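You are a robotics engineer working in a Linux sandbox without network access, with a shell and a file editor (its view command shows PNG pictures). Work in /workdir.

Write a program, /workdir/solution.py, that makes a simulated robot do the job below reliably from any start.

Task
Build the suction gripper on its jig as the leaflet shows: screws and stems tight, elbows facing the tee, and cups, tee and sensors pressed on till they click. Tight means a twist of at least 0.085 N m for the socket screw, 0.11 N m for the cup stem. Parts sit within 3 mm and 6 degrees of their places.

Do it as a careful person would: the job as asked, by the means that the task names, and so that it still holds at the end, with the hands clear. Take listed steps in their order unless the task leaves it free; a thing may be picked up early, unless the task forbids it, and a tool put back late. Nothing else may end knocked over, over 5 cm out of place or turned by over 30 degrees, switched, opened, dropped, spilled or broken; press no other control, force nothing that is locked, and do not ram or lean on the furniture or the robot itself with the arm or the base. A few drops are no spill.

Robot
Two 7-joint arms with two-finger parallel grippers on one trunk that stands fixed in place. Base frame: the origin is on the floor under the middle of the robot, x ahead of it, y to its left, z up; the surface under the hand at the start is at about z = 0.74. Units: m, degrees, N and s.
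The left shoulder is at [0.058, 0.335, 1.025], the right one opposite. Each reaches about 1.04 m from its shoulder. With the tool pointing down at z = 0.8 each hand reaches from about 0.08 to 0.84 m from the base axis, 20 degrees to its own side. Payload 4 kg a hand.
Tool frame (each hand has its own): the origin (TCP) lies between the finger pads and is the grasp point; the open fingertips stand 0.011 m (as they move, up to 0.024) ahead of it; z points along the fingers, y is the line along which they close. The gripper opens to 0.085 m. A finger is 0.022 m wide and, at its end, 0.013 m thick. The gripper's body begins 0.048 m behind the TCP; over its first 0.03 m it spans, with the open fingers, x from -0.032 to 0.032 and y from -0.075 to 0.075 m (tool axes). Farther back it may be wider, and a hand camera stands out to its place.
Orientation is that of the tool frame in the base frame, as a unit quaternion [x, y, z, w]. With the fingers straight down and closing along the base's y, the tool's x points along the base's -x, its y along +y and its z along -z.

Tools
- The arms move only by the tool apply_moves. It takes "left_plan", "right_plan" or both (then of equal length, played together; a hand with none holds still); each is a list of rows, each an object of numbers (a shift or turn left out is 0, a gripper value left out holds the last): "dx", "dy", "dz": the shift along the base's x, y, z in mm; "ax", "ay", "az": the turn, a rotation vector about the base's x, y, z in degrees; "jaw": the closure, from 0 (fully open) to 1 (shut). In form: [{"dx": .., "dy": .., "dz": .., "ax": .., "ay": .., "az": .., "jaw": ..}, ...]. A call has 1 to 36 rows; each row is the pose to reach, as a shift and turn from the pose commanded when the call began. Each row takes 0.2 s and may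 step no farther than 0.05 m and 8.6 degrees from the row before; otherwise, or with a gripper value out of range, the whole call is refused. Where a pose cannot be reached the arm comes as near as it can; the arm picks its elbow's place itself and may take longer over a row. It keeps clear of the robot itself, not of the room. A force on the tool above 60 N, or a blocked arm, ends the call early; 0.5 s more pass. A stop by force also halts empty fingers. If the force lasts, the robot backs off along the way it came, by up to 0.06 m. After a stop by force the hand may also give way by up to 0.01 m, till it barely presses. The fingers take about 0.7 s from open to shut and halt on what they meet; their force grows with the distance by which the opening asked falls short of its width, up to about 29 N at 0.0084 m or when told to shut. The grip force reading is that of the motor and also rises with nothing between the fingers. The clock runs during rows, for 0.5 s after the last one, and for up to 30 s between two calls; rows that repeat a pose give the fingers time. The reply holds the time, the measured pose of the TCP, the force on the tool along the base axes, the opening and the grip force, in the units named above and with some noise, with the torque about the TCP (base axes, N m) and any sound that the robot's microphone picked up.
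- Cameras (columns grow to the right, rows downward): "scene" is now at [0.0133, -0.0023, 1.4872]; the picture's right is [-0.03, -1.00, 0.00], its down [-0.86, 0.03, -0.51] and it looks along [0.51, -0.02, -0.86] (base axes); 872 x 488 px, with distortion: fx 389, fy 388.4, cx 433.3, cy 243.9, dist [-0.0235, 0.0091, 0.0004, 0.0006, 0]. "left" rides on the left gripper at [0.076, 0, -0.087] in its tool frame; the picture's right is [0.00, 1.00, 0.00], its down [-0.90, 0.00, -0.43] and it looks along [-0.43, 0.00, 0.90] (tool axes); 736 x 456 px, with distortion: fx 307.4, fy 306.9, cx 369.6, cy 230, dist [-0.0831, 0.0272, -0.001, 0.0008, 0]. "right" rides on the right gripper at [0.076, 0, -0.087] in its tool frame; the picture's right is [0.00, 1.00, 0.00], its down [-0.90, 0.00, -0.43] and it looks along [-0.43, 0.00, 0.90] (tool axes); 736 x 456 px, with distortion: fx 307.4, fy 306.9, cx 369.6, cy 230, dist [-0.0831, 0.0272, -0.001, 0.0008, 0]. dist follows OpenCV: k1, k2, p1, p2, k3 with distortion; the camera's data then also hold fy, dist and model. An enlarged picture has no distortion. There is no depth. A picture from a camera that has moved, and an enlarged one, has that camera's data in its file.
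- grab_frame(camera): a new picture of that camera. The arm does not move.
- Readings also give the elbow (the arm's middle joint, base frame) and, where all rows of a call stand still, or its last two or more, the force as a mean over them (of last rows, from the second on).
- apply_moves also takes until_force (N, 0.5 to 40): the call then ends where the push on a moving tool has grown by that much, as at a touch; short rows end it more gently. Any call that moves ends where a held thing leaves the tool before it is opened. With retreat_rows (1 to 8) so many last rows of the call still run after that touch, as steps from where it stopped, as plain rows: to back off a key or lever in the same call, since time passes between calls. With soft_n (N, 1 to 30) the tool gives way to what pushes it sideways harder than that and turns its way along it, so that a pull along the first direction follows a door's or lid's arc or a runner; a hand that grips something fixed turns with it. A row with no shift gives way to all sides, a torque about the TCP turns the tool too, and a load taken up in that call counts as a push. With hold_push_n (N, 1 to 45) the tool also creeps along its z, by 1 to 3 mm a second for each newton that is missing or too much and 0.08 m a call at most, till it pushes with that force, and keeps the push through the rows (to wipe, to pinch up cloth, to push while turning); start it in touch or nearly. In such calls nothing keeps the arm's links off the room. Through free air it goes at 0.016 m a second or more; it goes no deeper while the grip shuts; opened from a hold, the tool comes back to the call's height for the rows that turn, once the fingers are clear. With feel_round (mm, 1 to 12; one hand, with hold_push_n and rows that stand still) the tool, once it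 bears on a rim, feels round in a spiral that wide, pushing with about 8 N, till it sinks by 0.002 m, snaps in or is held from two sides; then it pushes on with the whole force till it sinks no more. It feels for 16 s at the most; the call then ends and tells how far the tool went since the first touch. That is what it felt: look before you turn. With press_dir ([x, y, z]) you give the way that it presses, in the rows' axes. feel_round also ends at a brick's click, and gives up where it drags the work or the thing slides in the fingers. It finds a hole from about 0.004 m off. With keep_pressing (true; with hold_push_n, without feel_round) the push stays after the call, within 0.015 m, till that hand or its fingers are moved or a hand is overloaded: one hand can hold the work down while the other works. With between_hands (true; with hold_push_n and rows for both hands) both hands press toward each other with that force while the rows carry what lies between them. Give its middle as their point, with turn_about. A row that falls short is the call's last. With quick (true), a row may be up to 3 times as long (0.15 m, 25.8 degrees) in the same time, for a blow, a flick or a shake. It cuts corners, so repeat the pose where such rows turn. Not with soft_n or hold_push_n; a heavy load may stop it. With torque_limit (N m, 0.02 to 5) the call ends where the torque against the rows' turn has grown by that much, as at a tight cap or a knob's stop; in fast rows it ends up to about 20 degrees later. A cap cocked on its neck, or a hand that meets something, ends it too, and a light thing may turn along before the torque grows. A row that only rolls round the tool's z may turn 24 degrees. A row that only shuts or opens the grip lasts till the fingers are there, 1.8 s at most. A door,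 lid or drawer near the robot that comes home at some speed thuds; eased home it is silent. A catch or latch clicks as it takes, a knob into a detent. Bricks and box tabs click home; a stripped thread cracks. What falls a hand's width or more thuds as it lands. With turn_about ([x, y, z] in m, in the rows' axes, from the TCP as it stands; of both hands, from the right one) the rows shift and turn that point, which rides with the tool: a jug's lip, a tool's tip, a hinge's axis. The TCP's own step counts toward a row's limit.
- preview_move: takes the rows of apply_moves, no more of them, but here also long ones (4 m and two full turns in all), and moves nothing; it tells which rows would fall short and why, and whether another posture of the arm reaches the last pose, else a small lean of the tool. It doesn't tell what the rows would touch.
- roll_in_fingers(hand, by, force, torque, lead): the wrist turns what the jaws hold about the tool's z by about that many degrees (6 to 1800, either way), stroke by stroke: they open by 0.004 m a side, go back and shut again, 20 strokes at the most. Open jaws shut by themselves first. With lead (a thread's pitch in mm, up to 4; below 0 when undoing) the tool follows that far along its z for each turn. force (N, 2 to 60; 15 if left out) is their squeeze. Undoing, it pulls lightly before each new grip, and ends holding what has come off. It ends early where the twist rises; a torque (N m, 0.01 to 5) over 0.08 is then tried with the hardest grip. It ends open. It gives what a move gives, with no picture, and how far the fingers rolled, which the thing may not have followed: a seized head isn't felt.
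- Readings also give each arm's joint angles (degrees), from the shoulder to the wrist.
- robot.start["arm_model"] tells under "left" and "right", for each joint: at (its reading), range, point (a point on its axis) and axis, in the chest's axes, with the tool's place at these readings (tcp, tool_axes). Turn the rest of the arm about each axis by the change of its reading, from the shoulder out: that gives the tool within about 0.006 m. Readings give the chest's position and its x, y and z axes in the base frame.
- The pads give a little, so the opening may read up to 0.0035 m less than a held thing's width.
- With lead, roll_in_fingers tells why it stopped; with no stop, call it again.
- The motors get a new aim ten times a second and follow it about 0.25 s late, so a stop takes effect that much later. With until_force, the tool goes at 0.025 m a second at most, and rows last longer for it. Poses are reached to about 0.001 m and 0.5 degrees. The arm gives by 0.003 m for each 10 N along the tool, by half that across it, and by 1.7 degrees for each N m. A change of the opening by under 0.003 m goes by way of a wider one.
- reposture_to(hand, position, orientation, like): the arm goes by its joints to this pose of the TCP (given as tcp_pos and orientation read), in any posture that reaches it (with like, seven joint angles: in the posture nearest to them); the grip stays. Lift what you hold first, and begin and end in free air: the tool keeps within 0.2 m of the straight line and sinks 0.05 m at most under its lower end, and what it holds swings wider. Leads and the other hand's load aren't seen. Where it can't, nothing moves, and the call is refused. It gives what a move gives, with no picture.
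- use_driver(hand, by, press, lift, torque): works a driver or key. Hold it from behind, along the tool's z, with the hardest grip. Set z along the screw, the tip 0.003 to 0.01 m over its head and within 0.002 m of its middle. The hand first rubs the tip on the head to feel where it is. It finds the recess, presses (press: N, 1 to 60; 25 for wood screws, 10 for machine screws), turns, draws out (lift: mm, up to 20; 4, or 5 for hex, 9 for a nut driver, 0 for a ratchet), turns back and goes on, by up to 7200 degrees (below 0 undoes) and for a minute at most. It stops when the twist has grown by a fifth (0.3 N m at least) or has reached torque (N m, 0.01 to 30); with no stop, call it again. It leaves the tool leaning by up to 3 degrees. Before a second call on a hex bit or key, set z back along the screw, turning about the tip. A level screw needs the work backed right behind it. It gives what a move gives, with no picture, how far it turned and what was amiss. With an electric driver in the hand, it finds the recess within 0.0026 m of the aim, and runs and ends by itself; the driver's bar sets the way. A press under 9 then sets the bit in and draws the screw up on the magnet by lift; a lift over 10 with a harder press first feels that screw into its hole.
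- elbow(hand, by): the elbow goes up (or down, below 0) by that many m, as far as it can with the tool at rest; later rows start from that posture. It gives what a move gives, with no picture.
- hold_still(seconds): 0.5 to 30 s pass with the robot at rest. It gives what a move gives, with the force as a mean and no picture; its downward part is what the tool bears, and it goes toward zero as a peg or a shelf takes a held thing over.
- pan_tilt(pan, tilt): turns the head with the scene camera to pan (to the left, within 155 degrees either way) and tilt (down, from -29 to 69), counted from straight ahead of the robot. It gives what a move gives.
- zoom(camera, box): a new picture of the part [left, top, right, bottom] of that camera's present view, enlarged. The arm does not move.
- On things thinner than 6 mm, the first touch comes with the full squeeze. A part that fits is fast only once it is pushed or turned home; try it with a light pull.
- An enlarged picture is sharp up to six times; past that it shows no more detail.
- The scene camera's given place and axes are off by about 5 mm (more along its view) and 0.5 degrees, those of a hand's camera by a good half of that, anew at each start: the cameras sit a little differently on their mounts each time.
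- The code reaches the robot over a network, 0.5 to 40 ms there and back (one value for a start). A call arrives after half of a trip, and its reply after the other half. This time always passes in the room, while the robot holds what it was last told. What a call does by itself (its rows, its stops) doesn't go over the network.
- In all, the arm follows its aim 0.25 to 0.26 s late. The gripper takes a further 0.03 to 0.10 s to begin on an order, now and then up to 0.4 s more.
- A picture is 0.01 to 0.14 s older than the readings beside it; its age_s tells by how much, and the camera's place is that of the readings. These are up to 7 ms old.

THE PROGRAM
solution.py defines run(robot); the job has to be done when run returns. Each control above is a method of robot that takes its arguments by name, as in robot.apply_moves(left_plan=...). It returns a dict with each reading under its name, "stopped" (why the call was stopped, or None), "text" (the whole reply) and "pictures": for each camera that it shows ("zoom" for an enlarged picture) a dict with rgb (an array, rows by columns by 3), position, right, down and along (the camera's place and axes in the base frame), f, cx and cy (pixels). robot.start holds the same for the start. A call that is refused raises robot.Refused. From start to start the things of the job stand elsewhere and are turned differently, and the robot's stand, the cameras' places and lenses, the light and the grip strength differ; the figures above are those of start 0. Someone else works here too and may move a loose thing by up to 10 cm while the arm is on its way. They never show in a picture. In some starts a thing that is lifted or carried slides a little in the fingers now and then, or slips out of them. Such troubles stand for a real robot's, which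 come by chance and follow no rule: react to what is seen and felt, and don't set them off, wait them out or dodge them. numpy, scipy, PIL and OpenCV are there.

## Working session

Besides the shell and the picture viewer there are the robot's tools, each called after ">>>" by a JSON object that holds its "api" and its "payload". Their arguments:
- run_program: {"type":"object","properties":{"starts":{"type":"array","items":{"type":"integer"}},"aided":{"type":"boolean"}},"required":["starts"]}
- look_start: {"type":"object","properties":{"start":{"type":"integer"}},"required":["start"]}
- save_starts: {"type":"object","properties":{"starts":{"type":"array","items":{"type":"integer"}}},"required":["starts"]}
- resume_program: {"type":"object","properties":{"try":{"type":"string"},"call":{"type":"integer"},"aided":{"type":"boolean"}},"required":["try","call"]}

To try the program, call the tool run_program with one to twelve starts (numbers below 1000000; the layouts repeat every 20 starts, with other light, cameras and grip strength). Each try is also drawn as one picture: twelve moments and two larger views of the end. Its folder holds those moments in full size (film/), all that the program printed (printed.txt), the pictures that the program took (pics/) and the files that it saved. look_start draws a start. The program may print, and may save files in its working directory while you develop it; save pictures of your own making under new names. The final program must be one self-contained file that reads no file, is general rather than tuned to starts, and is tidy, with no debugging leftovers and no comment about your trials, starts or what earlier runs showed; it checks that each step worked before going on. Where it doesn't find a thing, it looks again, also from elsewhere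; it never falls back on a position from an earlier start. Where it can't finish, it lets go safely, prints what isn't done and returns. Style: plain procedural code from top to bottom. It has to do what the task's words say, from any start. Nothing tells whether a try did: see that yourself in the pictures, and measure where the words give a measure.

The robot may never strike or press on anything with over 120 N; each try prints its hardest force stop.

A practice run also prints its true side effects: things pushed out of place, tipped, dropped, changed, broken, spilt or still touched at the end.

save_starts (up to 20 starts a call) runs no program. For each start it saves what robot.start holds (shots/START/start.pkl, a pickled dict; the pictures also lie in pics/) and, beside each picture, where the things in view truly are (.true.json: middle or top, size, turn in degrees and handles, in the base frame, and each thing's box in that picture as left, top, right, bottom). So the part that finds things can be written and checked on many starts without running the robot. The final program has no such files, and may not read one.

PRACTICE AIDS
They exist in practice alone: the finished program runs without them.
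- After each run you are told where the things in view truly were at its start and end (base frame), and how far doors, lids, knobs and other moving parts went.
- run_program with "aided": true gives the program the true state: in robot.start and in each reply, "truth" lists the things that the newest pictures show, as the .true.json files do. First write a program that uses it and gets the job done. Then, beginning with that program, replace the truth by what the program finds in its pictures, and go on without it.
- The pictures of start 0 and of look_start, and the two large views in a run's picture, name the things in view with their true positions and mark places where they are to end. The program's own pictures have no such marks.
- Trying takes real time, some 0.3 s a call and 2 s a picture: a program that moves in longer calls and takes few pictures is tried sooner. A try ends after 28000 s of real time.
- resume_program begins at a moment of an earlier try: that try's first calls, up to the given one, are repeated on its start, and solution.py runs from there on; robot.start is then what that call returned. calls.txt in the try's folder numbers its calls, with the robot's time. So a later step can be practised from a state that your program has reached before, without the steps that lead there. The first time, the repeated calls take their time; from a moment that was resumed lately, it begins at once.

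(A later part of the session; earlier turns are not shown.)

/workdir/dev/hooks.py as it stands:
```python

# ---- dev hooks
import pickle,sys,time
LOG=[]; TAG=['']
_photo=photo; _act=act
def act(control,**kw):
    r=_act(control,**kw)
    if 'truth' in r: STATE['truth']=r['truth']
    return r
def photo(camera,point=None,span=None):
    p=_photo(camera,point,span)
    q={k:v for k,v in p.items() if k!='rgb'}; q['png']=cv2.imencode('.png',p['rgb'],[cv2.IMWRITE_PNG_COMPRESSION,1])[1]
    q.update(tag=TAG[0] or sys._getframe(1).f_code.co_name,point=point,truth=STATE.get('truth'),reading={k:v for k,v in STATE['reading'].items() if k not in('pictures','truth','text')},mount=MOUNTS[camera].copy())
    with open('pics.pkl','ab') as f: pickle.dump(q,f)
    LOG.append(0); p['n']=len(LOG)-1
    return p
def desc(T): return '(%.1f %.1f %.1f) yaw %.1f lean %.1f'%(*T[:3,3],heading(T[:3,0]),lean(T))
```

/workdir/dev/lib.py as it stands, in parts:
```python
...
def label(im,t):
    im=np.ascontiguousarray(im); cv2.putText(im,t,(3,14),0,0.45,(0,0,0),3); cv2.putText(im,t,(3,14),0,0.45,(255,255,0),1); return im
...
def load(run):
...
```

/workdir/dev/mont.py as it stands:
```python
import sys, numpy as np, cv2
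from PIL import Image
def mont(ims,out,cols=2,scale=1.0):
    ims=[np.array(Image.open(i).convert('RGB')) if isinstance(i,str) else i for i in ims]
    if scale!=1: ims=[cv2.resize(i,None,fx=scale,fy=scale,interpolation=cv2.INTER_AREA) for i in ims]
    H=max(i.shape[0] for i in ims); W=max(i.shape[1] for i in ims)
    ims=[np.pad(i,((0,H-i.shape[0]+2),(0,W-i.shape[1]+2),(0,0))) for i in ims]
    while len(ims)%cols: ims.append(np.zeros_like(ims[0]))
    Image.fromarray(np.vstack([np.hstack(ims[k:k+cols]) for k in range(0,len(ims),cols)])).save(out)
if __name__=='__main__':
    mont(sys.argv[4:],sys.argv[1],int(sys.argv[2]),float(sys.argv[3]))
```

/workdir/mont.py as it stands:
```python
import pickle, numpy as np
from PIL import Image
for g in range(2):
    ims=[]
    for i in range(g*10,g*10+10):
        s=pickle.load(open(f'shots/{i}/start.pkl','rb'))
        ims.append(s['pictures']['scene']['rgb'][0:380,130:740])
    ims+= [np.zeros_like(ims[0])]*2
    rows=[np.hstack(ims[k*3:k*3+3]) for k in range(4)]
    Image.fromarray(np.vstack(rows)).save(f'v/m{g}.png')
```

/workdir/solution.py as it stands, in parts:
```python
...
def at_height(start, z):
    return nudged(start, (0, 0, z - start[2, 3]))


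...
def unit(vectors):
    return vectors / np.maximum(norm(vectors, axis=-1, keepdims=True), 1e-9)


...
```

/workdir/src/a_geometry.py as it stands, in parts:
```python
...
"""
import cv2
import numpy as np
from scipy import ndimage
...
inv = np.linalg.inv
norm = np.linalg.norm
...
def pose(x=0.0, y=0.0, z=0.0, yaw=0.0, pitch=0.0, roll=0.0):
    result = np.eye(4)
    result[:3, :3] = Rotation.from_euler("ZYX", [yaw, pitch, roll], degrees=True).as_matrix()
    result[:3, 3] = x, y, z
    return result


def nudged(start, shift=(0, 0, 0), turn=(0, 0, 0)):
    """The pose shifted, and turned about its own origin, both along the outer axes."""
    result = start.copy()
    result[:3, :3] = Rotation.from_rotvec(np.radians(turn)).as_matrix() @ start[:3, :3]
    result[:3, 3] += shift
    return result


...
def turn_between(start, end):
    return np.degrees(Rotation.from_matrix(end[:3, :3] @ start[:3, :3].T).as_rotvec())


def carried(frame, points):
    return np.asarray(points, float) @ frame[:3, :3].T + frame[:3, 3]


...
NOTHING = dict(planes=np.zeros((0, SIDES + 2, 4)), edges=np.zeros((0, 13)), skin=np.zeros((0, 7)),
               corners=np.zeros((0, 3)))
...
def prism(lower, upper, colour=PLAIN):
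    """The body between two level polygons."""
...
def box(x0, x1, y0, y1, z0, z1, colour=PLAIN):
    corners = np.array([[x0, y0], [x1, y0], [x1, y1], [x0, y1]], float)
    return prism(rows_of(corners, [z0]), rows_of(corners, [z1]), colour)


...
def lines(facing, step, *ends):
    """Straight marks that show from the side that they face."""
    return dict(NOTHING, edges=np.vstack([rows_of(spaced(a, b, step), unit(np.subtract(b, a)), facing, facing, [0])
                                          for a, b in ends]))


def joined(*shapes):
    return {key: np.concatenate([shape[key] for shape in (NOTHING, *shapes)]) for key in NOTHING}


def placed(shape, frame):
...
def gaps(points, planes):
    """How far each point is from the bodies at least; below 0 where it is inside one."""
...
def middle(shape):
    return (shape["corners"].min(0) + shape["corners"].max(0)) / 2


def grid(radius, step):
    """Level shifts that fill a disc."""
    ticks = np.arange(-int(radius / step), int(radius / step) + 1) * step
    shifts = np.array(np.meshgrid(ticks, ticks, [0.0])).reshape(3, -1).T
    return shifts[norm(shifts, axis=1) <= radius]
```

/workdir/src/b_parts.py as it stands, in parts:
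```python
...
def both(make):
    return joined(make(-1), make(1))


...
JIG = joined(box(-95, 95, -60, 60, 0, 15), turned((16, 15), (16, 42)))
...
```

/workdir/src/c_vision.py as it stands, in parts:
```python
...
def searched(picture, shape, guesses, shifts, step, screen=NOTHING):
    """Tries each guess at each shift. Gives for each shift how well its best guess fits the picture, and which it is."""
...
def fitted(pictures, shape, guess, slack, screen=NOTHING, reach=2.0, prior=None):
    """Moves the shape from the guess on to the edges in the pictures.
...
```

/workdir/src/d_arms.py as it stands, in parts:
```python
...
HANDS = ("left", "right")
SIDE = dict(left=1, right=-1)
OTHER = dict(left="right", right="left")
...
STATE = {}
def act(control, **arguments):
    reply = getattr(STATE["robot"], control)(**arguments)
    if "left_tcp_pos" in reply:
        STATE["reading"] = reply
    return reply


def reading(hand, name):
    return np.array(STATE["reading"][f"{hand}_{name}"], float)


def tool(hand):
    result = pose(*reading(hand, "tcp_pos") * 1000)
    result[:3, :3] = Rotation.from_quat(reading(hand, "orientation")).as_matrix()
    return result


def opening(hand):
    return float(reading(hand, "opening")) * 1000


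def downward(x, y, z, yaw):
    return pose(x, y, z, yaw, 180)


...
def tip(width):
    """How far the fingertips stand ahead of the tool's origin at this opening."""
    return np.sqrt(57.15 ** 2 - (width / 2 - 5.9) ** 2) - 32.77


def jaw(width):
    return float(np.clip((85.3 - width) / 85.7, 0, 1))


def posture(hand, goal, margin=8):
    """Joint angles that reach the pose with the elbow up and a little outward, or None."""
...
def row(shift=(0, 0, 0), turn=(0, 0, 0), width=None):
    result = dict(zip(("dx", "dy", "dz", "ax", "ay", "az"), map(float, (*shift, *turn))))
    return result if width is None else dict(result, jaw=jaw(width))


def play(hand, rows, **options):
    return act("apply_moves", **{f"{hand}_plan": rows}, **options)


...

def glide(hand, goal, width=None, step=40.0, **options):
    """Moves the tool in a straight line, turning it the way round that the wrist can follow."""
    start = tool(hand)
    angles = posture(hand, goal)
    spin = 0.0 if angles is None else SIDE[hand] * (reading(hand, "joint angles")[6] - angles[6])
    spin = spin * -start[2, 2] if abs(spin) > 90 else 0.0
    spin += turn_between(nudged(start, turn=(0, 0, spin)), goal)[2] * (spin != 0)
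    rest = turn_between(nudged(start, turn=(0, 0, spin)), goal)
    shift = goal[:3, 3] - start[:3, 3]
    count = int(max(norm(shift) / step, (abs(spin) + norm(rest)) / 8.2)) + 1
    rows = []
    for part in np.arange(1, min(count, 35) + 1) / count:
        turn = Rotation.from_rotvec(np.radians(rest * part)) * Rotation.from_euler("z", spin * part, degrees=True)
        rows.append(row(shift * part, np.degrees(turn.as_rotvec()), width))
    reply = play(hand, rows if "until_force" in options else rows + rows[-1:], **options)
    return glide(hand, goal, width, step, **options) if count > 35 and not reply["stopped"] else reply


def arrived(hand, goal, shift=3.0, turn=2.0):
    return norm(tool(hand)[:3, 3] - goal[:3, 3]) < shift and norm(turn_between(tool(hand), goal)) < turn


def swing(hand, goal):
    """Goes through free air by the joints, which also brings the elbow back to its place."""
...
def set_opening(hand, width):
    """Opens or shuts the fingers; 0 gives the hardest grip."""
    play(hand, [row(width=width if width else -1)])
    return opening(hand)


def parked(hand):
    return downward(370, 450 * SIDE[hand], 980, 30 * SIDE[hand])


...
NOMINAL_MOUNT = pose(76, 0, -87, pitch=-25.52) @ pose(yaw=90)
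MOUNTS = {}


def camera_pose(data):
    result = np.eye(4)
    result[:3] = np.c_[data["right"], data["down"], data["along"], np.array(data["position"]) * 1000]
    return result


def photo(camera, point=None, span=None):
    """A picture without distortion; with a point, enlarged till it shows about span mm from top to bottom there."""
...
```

```bash
cd /workdir && python3 - <<'E'
s=open('src/d_arms.py').read()
old=s[s.index('def glide('):s.index('def arrived(')]
new='''def route(hand, stations, step=40.0):
    """The poses on straight ways from station to station, turning the way round that the wrist can follow."""
    poses = []
    for start, goal in zip(stations, stations[1:]):
        before, after = posture(hand, start), posture(hand, goal)
        spin = 0.0 if before is None or after is None else SIDE[hand] * (before[6] - after[6])
        spin = spin + turn_between(nudged(start, turn=(0, 0, spin)), goal)[2] if abs(spin) > 120 else 0.0
        rest = turn_between(nudged(start, turn=(0, 0, spin)), goal)
        shift = goal[:3, 3] - start[:3, 3]
        count = int(max(norm(shift) / step, (abs(spin) + norm(rest)) / 8.2)) + 1
        poses += [nudged(nudged(start, turn=(0, 0, spin * part)), shift * part, rest * part)
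                  for part in np.arange(1, count + 1) / count]
        poses.append(goal)
    return poses


def glide(hand, *stations, width=None, step=40.0, **options):
    """Moves the tool from station to station, and gives the last reply."""
    start = tool(hand)
    poses = route(hand, [start, *stations], step)
    poses = poses[:-1] if "until_force" in options else poses
    while True:
        rows = []
        while poses and len(rows) < 36 and norm(turn_between(start, poses[0])) < 170:
            last = poses.pop(0)
            rows.append(row(last[:3, 3] - start[:3, 3], turn_between(start, last), width))
        reply = play(hand, rows, **options)
        if reply["stopped"] or not poses:
            return reply
        start = last


'''
s=s.replace(old,new)
s=s.replace('''def jaw(width):''','''def rectangle(x, inner, outer, z):
    return np.array([[-x, inner, z], [x, inner, z], [x, outer, z], [-x, outer, z]], float)


@functools.lru_cache
def gripper(width):
    """The hand as a shape in its tool frame."""
    inner, end = width / 2, tip(width)
    finger = joined(box(-11, 11, inner, inner + 14, end - 8, end),
                    prism(rectangle(11, inner, inner + 36, end - 32), rectangle(11, inner, inner + 14, end - 8)),
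                    prism(rectangle(20, inner, 79, -35), rectangle(20, inner, inner + 36, max(end - 31, -34))),
                    box(-20, 20, inner, 79, -48, -35))
    return joined(finger, placed(finger, pose(yaw=180)), box(-38, 38, -76, 76, -140, -48),
                  box(-55, -38, -40, 40, -140, -55), box(38, 100, -22, 22, -140, -82), box(-55, 55, -55, 55, -290, -140))


def fingers(width):
    """The two fingers alone, which is all of the hand that can hide things from its camera."""
    return dict(NOTHING, planes=gripper(round(width, 1))["planes"][:8])


def jaw(width):''')
s+='''

def calibrate(hand):
    """Finds where the hand's camera really sits, from the edges of the open fingers in its pictures."""
    inner = opening(hand) / 2
    marks = both(lambda s: lines((1, 0, -1), 1.0, *(((x0, s * (inner + y0), z0), (x1, s * (inner + y1), z1))
                 for x0, y0, z0, x1, y1, z1 in FINGER_MARKS)))
    lens = pose(*NOMINAL_MOUNT[:3, 3])
    marks = placed(marks, inv(lens))
    pictures = [dict(photo(hand, carried(tool(hand), (4, side * (inner + 3), -8)), 42), camera=NOMINAL_MOUNT)
                for side in (-1, 1)]
    shifts = np.vstack([grid(9, 0.8) + (0, 0, z) for z in np.arange(-8, 8.1, 0.8)])
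    scores = sum(searched(picture, marks, [lens], shifts, 0.8)[0] for picture in pictures)
    seen, share = fitted(pictures, marks, nudged(lens, shifts[scores.argmax()]), (4, 4, 4, 0.3, 0.3, 0.3),
                         reach=1.0, prior=lens)
    MOUNTS[hand] = lens @ inv(seen) @ NOMINAL_MOUNT
    return share
'''
s=s.replace('''MOUNTS = {}
''','''MOUNTS = dict(left=NOMINAL_MOUNT, right=NOMINAL_MOUNT, scene=np.eye(4))
FINGER_MARKS = ((11, 1.52, -25, 11, 1.52, 4), (11, 6.55, -25, 11, 6.55, 4), (11, 1.5, -26.5, 11, 7, -26.5),
                (-11, 0, -20, -11, 0, 2), (-6, 0, 11, 6, 0, 11))
''')
open('src/d_arms.py','w').write(s)
s=open('src/a_geometry.py').read()
s=s.replace('import cv2\n','import functools\n\nimport cv2\n')
s=s.replace('''    return (shape["corners"].min(0) + shape["corners"].max(0)) / 2''','''    return (shape["edges"][:, :3].min(0) + shape["edges"][:, :3].max(0)) / 2''')
open('src/a_geometry.py','w').write(s)
E
cat > /tmp/a.py <<'E'
exec(open('/workdir/dev/lib.py').read())
ims=[]
for s in range(12):
    P=load('/workdir/runs/017_start%d'%s); out='%2d'%s
    for h,i in (('left',0),('right',2)):
        STATE['reading']=P[i]['reading']; it=iter(P[i:i+2]); photo=lambda *a: next(it); t0=time.time()
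        sh=calibrate(h); M=MOUNTS[h]
        out+=' | %s %s %.2f tcp %s %.1fs'%(M[:3,3]-NOMINAL_MOUNT[:3,3],turn_between(NOMINAL_MOUNT,M),sh,np.round(carried(M@inv(NOMINAL_MOUNT),(0,0,25))-(0,0,25),1),time.time()-t0)
    print(out)
E
python3 /tmp/a.py
```

```text
 0 | [ 2.31 -1.4  -3.95] [ 0.02 -0.02 -0.12] 1.00 tcp [ 2.3 -1.3 -4. ] 0.1s | [ 1.93 -0.95 -2.54] [-0.13 -0.01 -0.07] 0.97 tcp [ 1.9 -0.6 -2.6] 0.1s
 1 | [ 1.38 -0.5  -5.87] [ 0.14  0.04 -0.18] 1.00 tcp [ 1.5 -0.5 -5.8] 0.1s | [-4.1  -0.83  5.48] [-0.13 -0.03  0.14] 0.99 tcp [-4.2 -0.8  5.4] 0.1s
 2 | [1.96 1.56 0.24] [-0.11 -0.03  0.05] 1.00 tcp [1.9 1.7 0.2] 0.1s | [ 4.09  0.67 -6.1 ] [0.02 0.04 0.02] 0.98 tcp [ 4.2  0.6 -6. ] 0.1s
 3 | [ 2.38 -0.37 -2.4 ] [-0.16  0.09 -0.03] 1.00 tcp [ 2.6 -0.  -2.3] 0.1s | [-2.36 -1.27 -0.37] [ 0.13  0.07 -0.14] 0.97 tcp [-2.2 -1.3 -0.3] 0.1s
 4 | [-0.22 -2.41  0.23] [ 0.03  0.11 -0.02] 1.00 tcp [-0.  -2.4  0.4] 0.1s | [ 0.6  -0.65 -1.78] [-0.24  0.02 -0.  ] 0.98 tcp [ 0.6 -0.2 -1.7] 0.1s
 5 | [-0.27 -3.4   0.68] [0.07 0.   0.04] 1.00 tcp [-0.3 -3.6  0.7] 0.1s | [0.69 1.91 2.78] [0.11 0.06 0.01] 0.99 tcp [0.8 1.7 2.9] 0.1s
 6 | [ 2.7  -2.1  -1.94] [-0.03  0.02  0.1 ] 1.00 tcp [ 2.7 -2.2 -1.9] 0.1s | [ 0.29  0.01 -2.69] [-0.05 -0.03  0.08] 0.98 tcp [ 0.2 -0.  -2.7] 0.1s
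 7 | [-0.47 -0.99 -0.03] [ 0.18  0.05 -0.04] 1.00 tcp [-0.4 -1.3  0. ] 0.1s | [ 1.34 -0.45 -0.96] [0.03 0.11 0.08] 0.98 tcp [ 1.6 -0.6 -0.8] 0.2s
 8 | [-2.59  0.01 -2.09] [-0.05  0.06  0.01] 1.00 tcp [-2.5  0.1 -2. ] 0.1s | [ 3.13  0.02 -0.31] [ 0.21  0.01 -0.11] 0.99 tcp [ 3.2 -0.2 -0.3] 0.1s
 9 | [ 0.18  1.21 -1.96] [-0.04  0.02  0.02] 0.99 tcp [ 0.2  1.3 -1.9] 0.1s | [-3.24  0.51  2.35] [-0.05  0.02  0.08] 0.98 tcp [-3.2  0.5  2.4] 0.1s
10 | [-2.08 -0.63  7.56] [-0.15 -0.07 -0.03] 1.00 tcp [-2.2 -0.3  7.5] 0.1s | [ 3.07  0.31 -2.45] [ 0.2  -0.02 -0.11] 0.99 tcp [ 3.   0.1 -2.5] 0.1s
11 | [ 4.59 -0.57 -6.25] [-0.19 -0.    0.12] 1.00 tcp [ 4.6 -0.3 -6.3] 0.1s | [-1.03  0.67 -0.31] [-0.03  0.09 -0.03] 0.97 tcp [-0.9  0.8 -0.2] 0.1s
```

```bash
cd /workdir && sed -i 's/grid(9, 0.8) + (0, 0, z) for z in np.arange(-8, 8.1, 0.8)/grid(11, 0.8) + (0, 0, z) for z in np.arange(-14, 14.1, 0.8)/' src/d_arms.py && cat > dev/p18.py <<'E'

def say(h,t,r=None):
    r=r or STATE['reading']
    print(t,h,'%.1f'%r['clock'],desc(tool(h)),'F',r[h+'_wrist_force'],'op %.1f'%opening(h),np.round(reading(h,'joint angles')).astype(int),r['stopped'],flush=True)
def meet(giver,between,at):
    axis=unit(np.array([0,0,1.])-between[:3,2]); best=None
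    base=Rotation.align_vectors([(0,-SIDE[giver],0)],[axis])[0]
    for rho in range(0,360,15):
        T=pose(*at); T[:3,:3]=(Rotation.from_euler('y',rho,degrees=True)*base).as_matrix()
        if posture(giver,T) is None or posture(OTHER[giver],T@between) is None: continue
        c=T[2,2]+(T@between)[2,2]
        if best is None or c<best[0]: best=(c,T)
    return best
def run(robot):
    sys.stdout=open('out.txt','w')
    STATE['robot']=robot; act('hold_still',seconds=0.5)
    for h in HANDS: swing(h,parked(h)); print(calibrate(h))
    L,R='left','right'
    TAG[0]='tray'
    for x,y,yaw in ((400,250,0),(490,340,-10),(490,200,90),(530,270,180)):
        swing(L,downward(x,y,930,yaw)); photo(L,(490,264,760),260)
        for q in ((411,269,760),(466,265,772),(521,262,775),(572,219,768),(463,211,762)): photo(L,q,90)
    TAG[0]='jig'
    for x,y,yaw in ((410,30,90),(380,50,0)):
        swing(L,downward(x,y,900,yaw)); photo(L,(410,50,760),230); photo(L,(410,50,790),70)
    for name,(x,y),z,w,foot in (('dowel',(463,211),760,8,745),('stem',(466,265),775,8.8,747),('sensor',(521,262),785,12,747),('tee',(572,219),768,14,747)):
        TAG[0]=name
        swing(L,downward(x,y,900,87)); glide(L,downward(x,y,z+tip(w)+45,87),width=w+12); glide(L,downward(x,y,z+tip(w),87),until_force=6); set_opening(L,0); say(L,'grip')
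        held=inv(tool(L))@pose(x,y,foot,87); down=tool(L)
        glide(L,at_height(tool(L),900)); photo(L,carried(tool(L)@held,(0,0,12)),70)
        best=None
        for yaw in (0,90,180,270):
          for flip in (0,180):
            grasp=pose(0,0,0,yaw)@pose(pitch=90)@pose(yaw=flip)@pose((z-foot-3-11)*(-1 if flip==0 else 1),0,-(tip(8)-6))
            b=held@grasp; m=meet(L,b,(400,-120,880))
            clear=min(gaps(carried(b,gripper(20.)['edges'][:,:3]),gripper(float(w))['planes']))
            print(yaw,flip,None if m is None else round(m[0],2),round(clear,1))
            if m is not None and clear>1.5 and (best is None or m[0]<best[0]-.05): best=(m[0],m[1],b)
        _,T,b=best
        glide(L,at_height(T,900),T); say(L,'meet'); print(desc(T))
        swing(R,T@b@pose(z=-120)); say(R,'standoff')
        glide(R,T@b@pose(z=-35),width=w+14 if name!='stem' else 32); say(R,'near'); photo(R,carried(tool(L)@held,(0,0,15)),70); photo(L,carried(tool(L)@held,(0,0,12)),70)
        if name in('dowel','stem'):
            glide(R,T@b,until_force=6); say(R,'in'); print(desc(T@b)); say(L,'giver')
            set_opening(R,0); say(R,'shut'); say(L,'giver'); set_opening(L,w+12); say(L,'open')
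            glide(L,T@pose(z=-40)); say(L,'back'); say(R,'holder'); photo(L,carried(T@held,(0,0,20)),70); photo(R,carried(T@held,(0,0,20)),70)
            print([t for t in STATE['truth'] if norm(np.array(t['centre'])*1000-T[:3,3])<60])
            glide(L,T,until_force=6); say(L,'in'); set_opening(L,0); say(L,'shut'); set_opening(R,32); say(R,'open')
        glide(R,T@b@pose(z=-120)); say(R,'away'); say(L,'holder')
        glide(L,at_height(T,900),at_height(down,900),nudged(down,(0,0,18))); say(L,'over'); glide(L,nudged(down,(0,0,-1)),until_force=4); say(L,'put'); set_opening(L,w+12); glide(L,at_height(down,900))
    sys.stdout.flush()
E
cat > dev/mk.sh <<'E'
#!/bin/sh
cd /workdir; cat $(ls src/[a-y]_*.py) dev/hooks.py $1 > solution.py; python3 -m py_compile solution.py
E
chmod +x dev/mk.sh; dev/mk.sh dev/p18.py
```

```text
(no output)
```

>>> {"api": "run_program", "payload": {"starts": [0], "aided": true}}

```text
start 0: the program crashed; ended at 43 s after 47 calls; force stops 0; side effects: twin dowel1 is still touched; picture: runs/018_start0/film.png
truly, at the start (base frame, m): head block middle [0.432, -0.237, 0.76], turned -149.0 degrees; cross bar middle [0.561, 0.036, 0.76], turned -108.0 degrees; dowel pin middle [0.408, 0.215, 0.757], turned -93.0 degrees; banjo elbow middle [0.314, 0.04, 0.746], turned 118.0 degrees; brass spacer middle [0.313, -0.008, 0.745], turned -120.0 degrees; dowel pin middle [0.463, 0.211, 0.757], turned -93.0 degrees; banjo elbow middle [0.601, -0.137, 0.746], turned -100.0 degrees; brass spacer middle [0.642, 0.105, 0.745], turned 146.0 degrees; socket screw middle [0.414, 0.322, 0.755], turned -93.0 degrees; socket screw middle [0.411, 0.269, 0.755], turned -93.0 degrees; cup stem middle [0.469, 0.319, 0.772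], turned -93.0 degrees; cup stem middle [0.466, 0.265, 0.772], turned -93.0 degrees; suction cup middle [0.538, -0.176, 0.749], turned -25.0 degrees; suction cup middle [0.344, -0.277, 0.749], turned 108.0 degrees; plate sensor middle [0.524, 0.316, 0.773], turned -93.0 degrees; plate sensor middle [0.521, 0.262, 0.773], turned -93.0 degrees
truly, at the end (base frame, m): head block middle [0.432, -0.237, 0.76], turned -149.0 degrees; cross bar middle [0.561, 0.036, 0.76], turned -108.0 degrees; dowel pin middle [0.408, 0.214, 0.757], turned -93.0 degrees; banjo elbow middle [0.314, 0.04, 0.746], turned 118.0 degrees; brass spacer middle [0.313, -0.008, 0.745], turned -120.0 degrees; dowel pin middle [0.465, 0.211, 0.876], turned -94.0 degrees; banjo elbow middle [0.601, -0.137, 0.746], turned -100.0 degrees; brass spacer middle [0.642, 0.105, 0.745], turned 146.0 degrees; socket screw middle [0.414, 0.322, 0.755], turned -93.0 degrees; socket screw middle [0.411, 0.268, 0.755], turned -93.0 degrees; cup stem middle [0.469, 0.319, 0.772], turned -93.0 degrees; cup stem middle [0.466, 0.265, 0.772], turned -93.0 degrees; suction cup middle [0.538, -0.176, 0.749], turned -25.0 degrees; suction cup middle [0.344, -0.277, 0.749], turned 108.0 degrees; plate sensor middle [0.524, 0.316, 0.773], turned -93.0 degrees; plate sensor middle [0.521, 0.262, 0.773], turned -93.0 degrees
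Traceback (most recent call last):
  File "solution.py", line 687, in run
    _,T,b=best
    ^^^^^
TypeError: cannot unpack non-iterable NoneType object
```

```bash
cd /workdir && cat runs/018_start0/out.txt; cat runs/018_start0/calls.txt | grep -v zoom | tr '\n' ';'
```

```text
1.0
0.9867316484451294
grip left 42.0 (463.4 210.3 782.3) yaw -92.9 lean 179.7 F [-3.0, 0.0, 1.2] op 8.0 [ -3  41 -28 110  32  37  47] None
0 0 -1.42 0.9
0 180 -1.42 0.9
90 0 -1.42 0.9
90 180 -1.42 0.9
180 0 -1.41 0.9
180 180 -1.41 0.9
270 0 -1.41 0.9
270 180 -1.41 0.9
1 1.0 s hold_still;2 4.2 s reposture_to;5 8.2 s reposture_to;8 11.3 s reposture_to;15 13.1 s reposture_to;22 19.3 s reposture_to;29 24.3 s reposture_to;36 28.1 s reposture_to;39 33.3 s reposture_to;42 37.2 s reposture_to;43 38.4 s apply_moves;44 40.8 s apply_moves;45 42.0 s apply_moves;46 43.3 s apply_moves;
```

```bash
cd /workdir && python3 - <<'E'
s=open('dev/p18.py').read()
a=s.index("    TAG[0]='tray'"); b=s.index("    for name,(x,y),z,w,foot")
s=s[:a]+'''    TAG[0]='rep'; rng=np.random.default_rng(1)
    aim=downward(410,30,880,90); swing(L,at_height(aim,950)); play(L,[row((0,0,-35)),row((0,0,-70)),row((0,0,-70))])
    for k in range(30):
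        d=np.r_[rng.normal(0,1.2,2)*(k%2==0),10 if k%2 else -10]
        if k>=20: d[:2]=0
        if k%2==0: play(L,[row(d*(1,1,0.1)),row(d*(1,1,.5)),row(d)],until_force=5)
        else: play(L,[row(d),row(d)])
        aim=nudged(aim,d); STATE['reading']=dict(STATE['reading'],aim=aim); photo(L,(410,50,760),200)
    glide(L,at_height(aim,950))
'''+s[b:]
s=s.replace("pose((z-foot-3-11)*(-1 if flip==0 else 1)","pose((inv(held)[2,3]-tip(w)-3-11)*(-1 if flip==0 else 1)")
open('dev/p18.py','w').write(s)
s=open('dev/hooks.py').read()
s=s.replace("    if 'truth' in r:","    if control=='zoom': STATE['raw']=camera_pose(r['pictures']['zoom'])\n    if 'truth' in r:").replace("q.update(tag=","q.update(raw=STATE['raw'],tag=")
open('dev/hooks.py','w').write(s)
E
dev/mk.sh dev/p18.py
```

```text
(no output)
```

>>> {"api": "run_program", "payload": {"starts": [0], "aided": true}}

```text
start 0: the program ran to its end; ended at 165 s after 152 calls; force stops 0; side effects: none; picture: runs/019_start0/film.png
truly, at the start (base frame, m): head block middle [0.432, -0.237, 0.76], turned -149.0 degrees; cross bar middle [0.561, 0.036, 0.76], turned -108.0 degrees; dowel pin middle [0.408, 0.215, 0.757], turned -93.0 degrees; banjo elbow middle [0.314, 0.04, 0.746], turned 118.0 degrees; brass spacer middle [0.313, -0.008, 0.745], turned -120.0 degrees; dowel pin middle [0.463, 0.211, 0.757], turned -93.0 degrees; banjo elbow middle [0.601, -0.137, 0.746], turned -100.0 degrees; brass spacer middle [0.642, 0.105, 0.745], turned 146.0 degrees; socket screw middle [0.414, 0.322, 0.755], turned -93.0 degrees; socket screw middle [0.411, 0.269, 0.755], turned -93.0 degrees; cup stem middle [0.469, 0.319, 0.772], turned -93.0 degrees; cup stem middle [0.466, 0.265, 0.772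], turned -93.0 degrees; suction cup middle [0.538, -0.176, 0.749], turned -25.0 degrees; suction cup middle [0.344, -0.277, 0.749], turned 108.0 degrees; plate sensor middle [0.524, 0.316, 0.773], turned -93.0 degrees; plate sensor middle [0.521, 0.262, 0.773], turned -93.0 degrees
truly, at the end (base frame, m): head block middle [0.432, -0.237, 0.76], turned -149.0 degrees; cross bar middle [0.561, 0.036, 0.76], turned -108.0 degrees; dowel pin middle [0.407, 0.215, 0.757], turned -93.0 degrees; banjo elbow middle [0.314, 0.04, 0.746], turned 118.0 degrees; brass spacer middle [0.313, -0.008, 0.745], turned -120.0 degrees; dowel pin middle [0.46, 0.215, 0.761], turned -80.0 degrees; banjo elbow middle [0.601, -0.137, 0.746], turned -100.0 degrees; brass spacer middle [0.642, 0.105, 0.745], turned 146.0 degrees; socket screw middle [0.414, 0.323, 0.755], turned -94.0 degrees; socket screw middle [0.411, 0.269, 0.755], turned -94.0 degrees; cup stem middle [0.469, 0.319, 0.772], turned -94.0 degrees; cup stem middle [0.468, 0.261, 0.779], turned -94.0 degrees; suction cup middle [0.538, -0.176, 0.749], turned -25.0 degrees; suction cup middle [0.344, -0.277, 0.749], turned 108.0 degrees; plate sensor middle [0.524, 0.316, 0.773], turned -94.0 degrees; plate sensor middle [0.518, 0.238, 0.76], turned -9.0 degrees
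```

```bash
cd /workdir; cut -c1-200 runs/019_start0/out.txt | grep -v '^[0-9]'
```

```text
grip left 56.4 (463.1 209.9 784.0) yaw -93.4 lean 180.0 F [-1.0, -0.1, 0.1] op 7.8 [ -3  41 -29 110  32  37  47] None
meet left 60.9 (397.3 -122.2 880.2) yaw -90.0 lean 135.2 F [-0.5, 0.8, -0.3] op 7.8 [  0  49 -53 111   6   6  52] None
(400.0 -120.0 880.0) yaw -90.3 lean 135.0
standoff right 71.9 (400.5 -243.7 950.3) yaw -90.4 lean 135.1 F [0.3, -0.2, 0.4] op 85.2 [-49  28 -38 116 -32  57 -55] None
near right 73.2 (399.6 -184.7 890.1) yaw -90.1 lean 135.0 F [-0.7, -0.5, 0.3] op 21.5 [-41  37 -40 123 -36  39 -53] None
in right 75.3 (399.5 -157.8 866.9) yaw -90.1 lean 135.0 F [-0.5, -0.5, 0.1] op 21.5 [-37  41 -41 124 -39  32 -52] None
(399.8 -159.3 865.1) yaw -90.3 lean 135.0
giver left 75.3 (397.6 -122.1 880.2) yaw -90.0 lean 135.2 F [0.6, -0.1, 0.7] op 7.8 [  0  49 -53 111   6   6  52] None
shut right 76.2 (399.0 -157.8 866.9) yaw -90.2 lean 135.0 F [-1.4, -0.6, -0.4] op 7.6 [-37  41 -41 124 -39  32 -52] None
giver left 76.2 (398.6 -120.6 879.9) yaw -89.8 lean 135.3 F [1.9, 0.4, -0.6] op 7.7 [  0  49 -53 111   6   6  52] None
open left 77.1 (397.6 -120.2 881.2) yaw -89.9 lean 135.3 F [0.5, -0.1, 0.5] op 19.9 [  0  49 -53 111   6   6  52] None
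back left 78.1 (402.3 -92.7 909.2) yaw -90.4 lean 134.7 F [0.1, -0.3, -0.2] op 19.9 [ -7  47 -58 112   6  10  54] None
holder right 78.1 (399.4 -157.9 866.9) yaw -90.1 lean 135.0 F [0.2, -0.2, 0.7] op 7.6 [-37  41 -41 124 -39  32 -52] None
[{'name': 'dowel pin', 'centre': [0.399, -0.139, 0.861], 'size': [0.008, 0.008, 0.024], 'yaw': -90.0, 'tilt': 45, 'foot_top_z': [0.85, 0.872]}]
in left 80.3 (398.5 -121.1 878.4) yaw -90.6 lean 135.1 F [0.6, 0.4, 0.0] op 19.9 [  0  50 -54 111   6   7  52] None
shut left 81.4 (398.8 -121.0 878.5) yaw -90.5 lean 135.2 F [0.0, -0.5, 0.2] op 7.7 [  0  50 -54 111   7   7  52] None
open right 82.3 (399.2 -158.2 866.9) yaw -90.9 lean 135.0 F [-0.2, -0.6, 0.6] op 32.4 [-37  41 -41 125 -39  31 -52] None
away right 83.7 (400.2 -244.8 945.7) yaw -89.8 lean 134.7 F [0.5, -1.3, -0.4] op 32.4 [-50  30 -39 117 -32  56 -55] None
holder left 83.7 (398.5 -121.2 878.3) yaw -90.4 lean 135.2 F [0.5, -0.2, -0.2] op 7.7 [  0  50 -54 111   6   7  52] None
over left 87.4 (462.9 211.1 802.5) yaw -93.2 lean 179.8 F [-0.6, 0.0, 0.1] op 7.7 [ -5  39 -31 110  31  39  49] None
put left 88.7 (463.6 209.5 792.0) yaw -93.2 lean 179.6 F [-0.3, -0.3, 1.6] op 7.7 [ -4  40 -30 110  31  38  48] stopped in row 1 (left hand): the force on the tool changed by as much as was asked; the
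grip left 96.6 (468.4 264.1 799.8) yaw -93.4 lean 179.7 F [-1.8, 0.0, 0.5] op 8.8 [-13  39 -32 111  31  39  55] None
meet left 101.3 (399.1 -121.1 882.4) yaw -90.1 lean 135.0 F [0.1, -0.6, -0.3] op 8.8 [  0  49 -54 111   6   6  52] None
(400.0 -120.0 880.0) yaw -90.3 lean 135.0
standoff right 102.0 (398.1 -243.5 950.6) yaw -89.7 lean 134.6 F [-0.5, -0.2, 0.4] op 32.4 [-50  29 -39 117 -32  56 -55] None
near right 103.4 (397.0 -185.7 889.4) yaw -90.2 lean 135.4 F [0.4, 0.1, -0.8] op 32.4 [-40  36 -39 123 -36  40 -53] None
in right 105.4 (396.9 -160.1 867.2) yaw -89.9 lean 135.0 F [0.8, -0.4, -0.2] op 32.4 [-38  41 -41 125 -40  31 -50] None
(397.7 -159.5 865.3) yaw -89.9 lean 135.0
giver left 105.4 (399.3 -121.1 882.5) yaw -90.1 lean 135.2 F [-0.8, 0.3, -0.5] op 8.8 [  0  49 -54 111   6   6  52] None
shut right 106.5 (398.5 -159.4 867.3) yaw -89.6 lean 134.9 F [2.1, 1.0, 0.1] op 19.8 [-38  41 -42 125 -40  31 -50] None
giver left 106.5 (397.3 -122.7 881.7) yaw -90.2 lean 134.9 F [-3.1, -0.8, -1.1] op 8.8 [  0  49 -54 111   6   6  52] None
open left 107.5 (399.1 -122.1 882.5) yaw -90.2 lean 134.9 F [0.9, -0.5, -0.6] op 21.8 [  0  49 -54 111   6   6  52] None
back left 108.4 (400.3 -89.9 908.1) yaw -90.1 lean 135.0 F [-0.2, -0.8, 0.1] op 21.8 [ -7  47 -58 113   6  10  53] None
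holder right 108.4 (396.3 -159.5 865.5) yaw -89.7 lean 134.8 F [0.2, 0.6, 0.3] op 19.8 [-38  41 -42 125 -40  31 -50] None
[{'name': 'cup stem', 'centre': [0.397, -0.142, 0.862], 'size': [0.017, 0.02, 0.05], 'yaw': -90.0, 'tilt': 45, 'foot_top_z': [0.838, 0.886]}]
in left 110.7 (400.3 -122.0 880.0) yaw -90.2 lean 134.9 F [0.1, 0.3, 0.1] op 21.8 [  0  50 -54 111   7   6  52] None
shut left 111.6 (398.3 -121.3 880.2) yaw -90.0 lean 135.1 F [-2.6, 0.0, 0.0] op 9.0 [  0  50 -54 111   7   7  52] None
open right 112.9 (396.4 -160.4 865.9) yaw -89.8 lean 135.0 F [0.0, 0.9, 0.7] op 31.9 [-38  41 -42 126 -40  31 -50] None
away right 114.2 (399.2 -244.4 950.6) yaw -90.0 lean 135.1 F [0.7, 0.4, -0.1] op 31.9 [-49  29 -38 116 -32  57 -55] None
holder left 114.2 (400.6 -122.0 880.2) yaw -90.2 lean 135.0 F [0.3, 0.3, -0.5] op 9.0 [  0  50 -54 111   7   6  52] None
over left 118.2 (467.7 265.8 816.0) yaw -93.6 lean 179.5 F [-1.2, -0.3, -0.9] op 9.0 [-15  38 -34 110  31  42  56] None
put left 119.5 (468.4 262.9 806.1) yaw -93.6 lean 179.5 F [-0.4, 0.1, 0.6] op 9.0 [-14  39 -34 110  32  41  55] stopped in row 1 (left hand): the force on the tool changed by as much as was asked; the
grip left 127.5 (521.7 262.7 807.4) yaw -93.0 lean 179.5 F [0.4, 1.0, 0.6] op 11.8 [-10  42 -29 100  28  44  60] None
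meet left 132.2 (398.7 -119.7 880.3) yaw -89.7 lean 135.4 F [0.0, 0.0, 0.2] op 11.8 [  0  49 -53 111   1   7  57] None
(400.0 -120.0 880.0) yaw -89.8 lean 135.2
standoff right 133.0 (400.3 -245.3 951.4) yaw -90.3 lean 135.5 F [-0.3, 0.2, 0.0] op 31.9 [-49  28 -38 116 -32  57 -55] None
near right 134.3 (396.8 -184.9 891.8) yaw -90.8 lean 134.9 F [-0.6, -0.4, 0.9] op 25.7 [-42  37 -40 123 -36  39 -54] None
away right 135.8 (401.2 -245.6 953.1) yaw -90.7 lean 135.5 F [0.0, 0.8, -0.4] op 25.7 [-49  28 -38 116 -32  57 -56] None
holder left 135.8 (399.0 -119.7 880.6) yaw -89.7 lean 135.5 F [0.0, -0.2, 0.2] op 11.8 [  0  49 -53 111   1   7  57] None
over left 139.7 (523.8 264.4 826.4) yaw -93.1 lean 179.4 F [0.0, 0.3, -0.3] op 11.8 [-12  40 -30 100  27  47  62] None
put left 141.1 (522.0 262.8 813.8) yaw -93.1 lean 179.2 F [-0.6, 0.7, 0.7] op 11.8 [-10  42 -29 100  28  46  60] stopped in row 1 (left hand): the force on the tool changed by as much as was asked; th
grip left 149.0 (571.7 218.7 792.7) yaw -93.0 lean 179.8 F [2.2, -0.2, -0.2] op 13.6 [ -3  49 -26  88  26  49  60] None
meet left 153.7 (401.9 -118.9 878.5) yaw -90.5 lean 135.2 F [0.6, 0.0, 0.2] op 13.6 [  0  49 -53 111   0   7  59] None
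(400.0 -120.0 880.0) yaw -89.9 lean 135.1
standoff right 154.6 (401.0 -245.0 950.7) yaw -90.4 lean 134.9 F [0.7, 0.0, -0.2] op 25.7 [-49  29 -38 116 -32  57 -55] None
near right 156.0 (401.0 -185.4 891.4) yaw -90.0 lean 135.2 F [1.3, -0.2, -0.2] op 27.9 [-41  37 -40 123 -36  39 -54] None
away right 157.4 (397.5 -243.3 949.0) yaw -90.5 lean 135.4 F [0.3, 0.3, 0.6] op 27.9 [-50  28 -38 117 -32  56 -55] None
holder left 157.4 (402.2 -119.0 878.7) yaw -90.4 lean 135.4 F [0.6, -0.6, 0.4] op 13.6 [  0  49 -53 111   0   7  59] None
over left 161.3 (571.9 217.4 809.2) yaw -92.8 lean 179.8 F [-0.4, 0.1, -1.0] op 13.6 [ -4  47 -27  88  25  51  61] None
put left 162.5 (571.3 219.3 793.5) yaw -92.9 lean 179.6 F [2.2, -2.7, 0.9] op 13.6 [ -3  48 -26  89  26  48  60] None
```

```bash
cd /workdir
cat > /tmp/a.py <<'E'
exec(open('/workdir/dev/lib.py').read())
P=[p for p in load('/workdir/runs/019_start0') if p['tag']=='rep']
J=pose(410,50,740,90); rows=[]
for k,p in enumerate(P):
    STATE['reading']=p['reading']; aim=p['reading']['aim']
    q=dict(p,camera=aim@p['mount']); f,sh=fitted([q],JIG,J,(5,5,5,1,1,1),fingers(85),reach=3); f,sh=fitted([q],JIG,f,(5,5,5,1,1,1),fingers(85),reach=1,prior=J)
    true=J@inv(f)@aim; T=tool('left'); C=p['raw']@inv(NOMINAL_MOUNT)
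    tipp=lambda X: carried(X,(0,0,30))
    rows.append(np.r_[tipp(true)-tipp(aim),turn_between(aim,true),tipp(T)-tipp(aim),turn_between(aim,T),tipp(C)-tipp(aim),turn_between(aim,C)])
    print(k,np.round(rows[-1][:6],1),np.round(rows[-1][6:12],1),np.round(rows[-1][12:],1),round(sh,2))
R=np.array(rows); print('true-aim',R[:,:6].std(0),'\nread-true',(R[:,6:12]-R[:,:6]).std(0),'\ncam-true',(R[:,12:]-R[:,:6]).std(0),'\nread-cam',(R[:,6:12]-R[:,12:]).std(0),'\nread-aim',R[:,6:12].std(0),R[:,6:12].mean(0),'\ndiff',np.diff(R[:,:6],axis=0).std(0))
E
python3 /tmp/a.py
```

```text
0 [-1.2 -0.3  0.5 -0.2  0.3 -0.1] [-1.   0.1 -1.2 -0.1  0.2  0. ] [-1.1  0.5 -1.1 -0.1  0.2  0. ] 0.87
1 [-0.5 -0.2  1.2 -0.2  0.2 -0.1] [-0.8 -0.7  0.1 -0.1  0.1  0. ] [-0.5  1.  -0.7 -0.1  0.1  0.1] 0.85
2 [-0.3 -0.5  1.3 -0.2  0.2 -0.1] [ 1.3 -0.2  0.  -0.1  0.1  0. ] [-0.1 -0.2 -0.2 -0.1  0.2 -0. ] 0.85
3 [-0.7 -1.2  1.9 -0.4  0.  -0. ] [-1.4  0.1  1.3 -0.1  0.1  0. ] [-0.9 -0.4 -0.6 -0.1  0.1  0.1] 0.84
4 [-0.2 -0.6  1.2 -0.2  0.2 -0.1] [ 0.1  0.1  0.6 -0.1  0.2  0. ] [ 0.6 -0.1  0.1 -0.1  0.1  0.1] 0.85
5 [-1.1 -0.3  0.7 -0.2  0.2 -0.1] [-1.7  0.1 -0.4 -0.1  0.1  0. ] [-1.7  0.7 -0.9 -0.1  0.1  0.1] 0.85
6 [-0.9 -0.2  0.  -0.2  0.2 -0.1] [-1.1  0.7 -0.5 -0.1  0.1  0. ] [ 0.2 -0.5 -1.3 -0.2  0.1  0. ] 0.87
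7 [-0.9 -0.4  0.5 -0.2  0.2 -0.1] [-0.6 -0.1 -1.5 -0.1  0.1  0. ] [-1.1 -0.8 -1.3 -0.1  0.1  0.1] 0.86
8 [-0.3 -0.4  0.9 -0.2  0.3 -0.1] [ 0.1 -0.2  0.  -0.1  0.2  0. ] [ 0.5 -0.7  0.2 -0.1  0.3 -0. ] 0.87
9 [-0.5 -0.2  1.8 -0.4  0.1 -0.1] [ 0.3  1.1  0.1 -0.1  0.1  0. ] [-0.6  0.3  0.2 -0.2  0.   0.1] 0.85
10 [-0.5 -0.   0.4 -0.2  0.2 -0.1] [-0.2  1.3 -1.1 -0.1  0.2  0. ] [-0.7 -0.1 -0.5 -0.1  0.2  0.1] 0.79
11 [-0.8  0.  -0.1 -0.3  0.2 -0.1] [-0.4  0.3 -0.7 -0.1  0.1  0. ] [-1.2  0.4 -0.5 -0.2 -0.   0.1] 0.85
12 [-1.2  0.3  0.1 -0.2  0.2 -0.1] [-0.3  0.7 -1.9 -0.   0.2  0. ] [-0.9  1.1  0.4 -0.1  0.2  0.1] 0.88
13 [-1.2 -0.5  0.4 -0.3  0.2 -0.1] [-0.1 -0.7  0.2 -0.1  0.1  0. ] [-0.8 -0.4 -1.2 -0.2  0.   0.1] 0.86
14 [-0.1  0.3  0.3 -0.2  0.3 -0.1] [-0.   1.5 -1.1 -0.   0.2  0. ] [-1.6  1.  -1.1 -0.1  0.2  0. ] 0.84
15 [-0.9 -0.5  1.7 -0.2  0.2 -0.1] [-1.8 -0.5  1.1 -0.1  0.1  0. ] [-0.3 -0.1 -0.3 -0.1  0.   0.1] 0.86
16 [-1.5 -0.1  1.3 -0.3  0.3 -0.1] [ 0.  -0.3 -0.3 -0.1  0.2  0. ] [-2.   1.4 -0.2  0.   0.3  0. ] 0.88
17 [-0.7 -0.2  2.3 -0.4  0.1 -0. ] [-1.2  1.2  1.2 -0.1  0.1  0. ] [-0.8  0.3  0.8 -0.1  0.2  0. ] 0.87
18 [-0.2 -0.1  0.7 -0.2  0.3 -0.1] [ 0.2 -0.2  0.2 -0.   0.2  0. ] [-0.5 -0.2  1.  -0.   0.1  0.1] 0.87
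19 [-0.4  0.2  1.2 -0.2  0.3 -0.1] [-1.4 -0.7 -0.1 -0.1  0.1  0. ] [ 0.5  0.1  0.6 -0.1  0.  -0.1] 0.86
20 [-0.5 -0.2  0.5 -0.2  0.2 -0.1] [-0.2  0.9  0.7 -0.   0.2  0. ] [-0.9 -0.2 -0.1 -0.1  0.2  0. ] 0.85
21 [ 0.3 -0.2  1.4 -0.2  0.2 -0.1] [ 0.3 -0.  -0.3 -0.1  0.1  0. ] [-0.9  0.5  0.3 -0.1  0.1 -0. ] 0.86
22 [-0.7 -0.3  1.1 -0.2  0.3 -0.1] [-0.7 -0.7 -1.5 -0.   0.2  0. ] [-1.5  0.3 -0.1  0.   0.2  0.1] 0.86
23 [ 0.3 -0.2  1.1 -0.3  0.2 -0.1] [ 0.6  0.1  0.6 -0.1  0.1  0. ] [ 0.5  1.  -0.4 -0.2  0.  -0. ] 0.85
24 [-0.6 -0.5  0.4 -0.2  0.3 -0.1] [-0.4  0.1 -1.  -0.   0.2  0. ] [-0.4 -0.2 -0.8 -0.1  0.2  0. ] 0.87
25 [ 0.4 -0.6  0.9 -0.3  0.2 -0.1] [ 0.9 -0.8 -1.7 -0.1  0.1  0. ] [ 0.1 -1.1 -1.9 -0.1  0.1 -0. ] 0.87
26 [-0.   0.6  0.9 -0.2  0.3 -0.1] [ 1.1  0.9  0.  -0.   0.2  0. ] [-0.   0.4  0.2 -0.   0.2  0.1] 0.87
27 [-0.8 -0.8  1.3 -0.2  0.2 -0.1] [-0.3 -0.6 -0.4 -0.1  0.1  0. ] [-0.4 -0.9  0.1 -0.1  0.1 -0.1] 0.88
28 [-1.5 -0.3  1.  -0.2  0.3 -0.1] [-2.2 -1.   0.  -0.   0.2  0. ] [-1.9 -1.4  0.6 -0.1  0.1  0.1] 0.87
29 [-0.7 -0.8  1.4 -0.2  0.2 -0.1] [-1.1 -1.2  0.4 -0.1  0.1  0. ] [-0.5 -0.2 -0.5 -0.1  0.1  0.1] 0.87
true-aim [0.49 0.35 0.57 0.06 0.06 0.02] 
read-true [0.64 0.62 0.65 0.06 0.07 0.02] 
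cam-true [0.57 0.56 0.69 0.06 0.08 0.05] 
read-cam [0.89 0.79 0.86 0.05 0.05 0.05] 
read-aim [0.84 0.71 0.84 0.04 0.06 0.  ] [-0.41  0.05 -0.24 -0.06  0.13  0.  ] 
diff [0.65 0.51 0.7  0.1  0.1  0.03]
```

```bash
cd /workdir
cat > /tmp/a.py <<'E'
exec(open('/workdir/dev/lib.py').read())
P=[p for p in load('/workdir/runs/019_start0') if p['tag'] in('dowel','stem','sensor','tee')]
ims=[label(p['rgb'][:,120:616].copy(),'%d %s %s'%(i,p['tag'],p['source'])) for i,p in enumerate(P)]
mont([ims[i] for i in (0,1,3,5,6,8,10,11,12,13,14,15)],'v/a.png',4,0.9)
E
python3 /tmp/a.py
```

```text
(no output)
```

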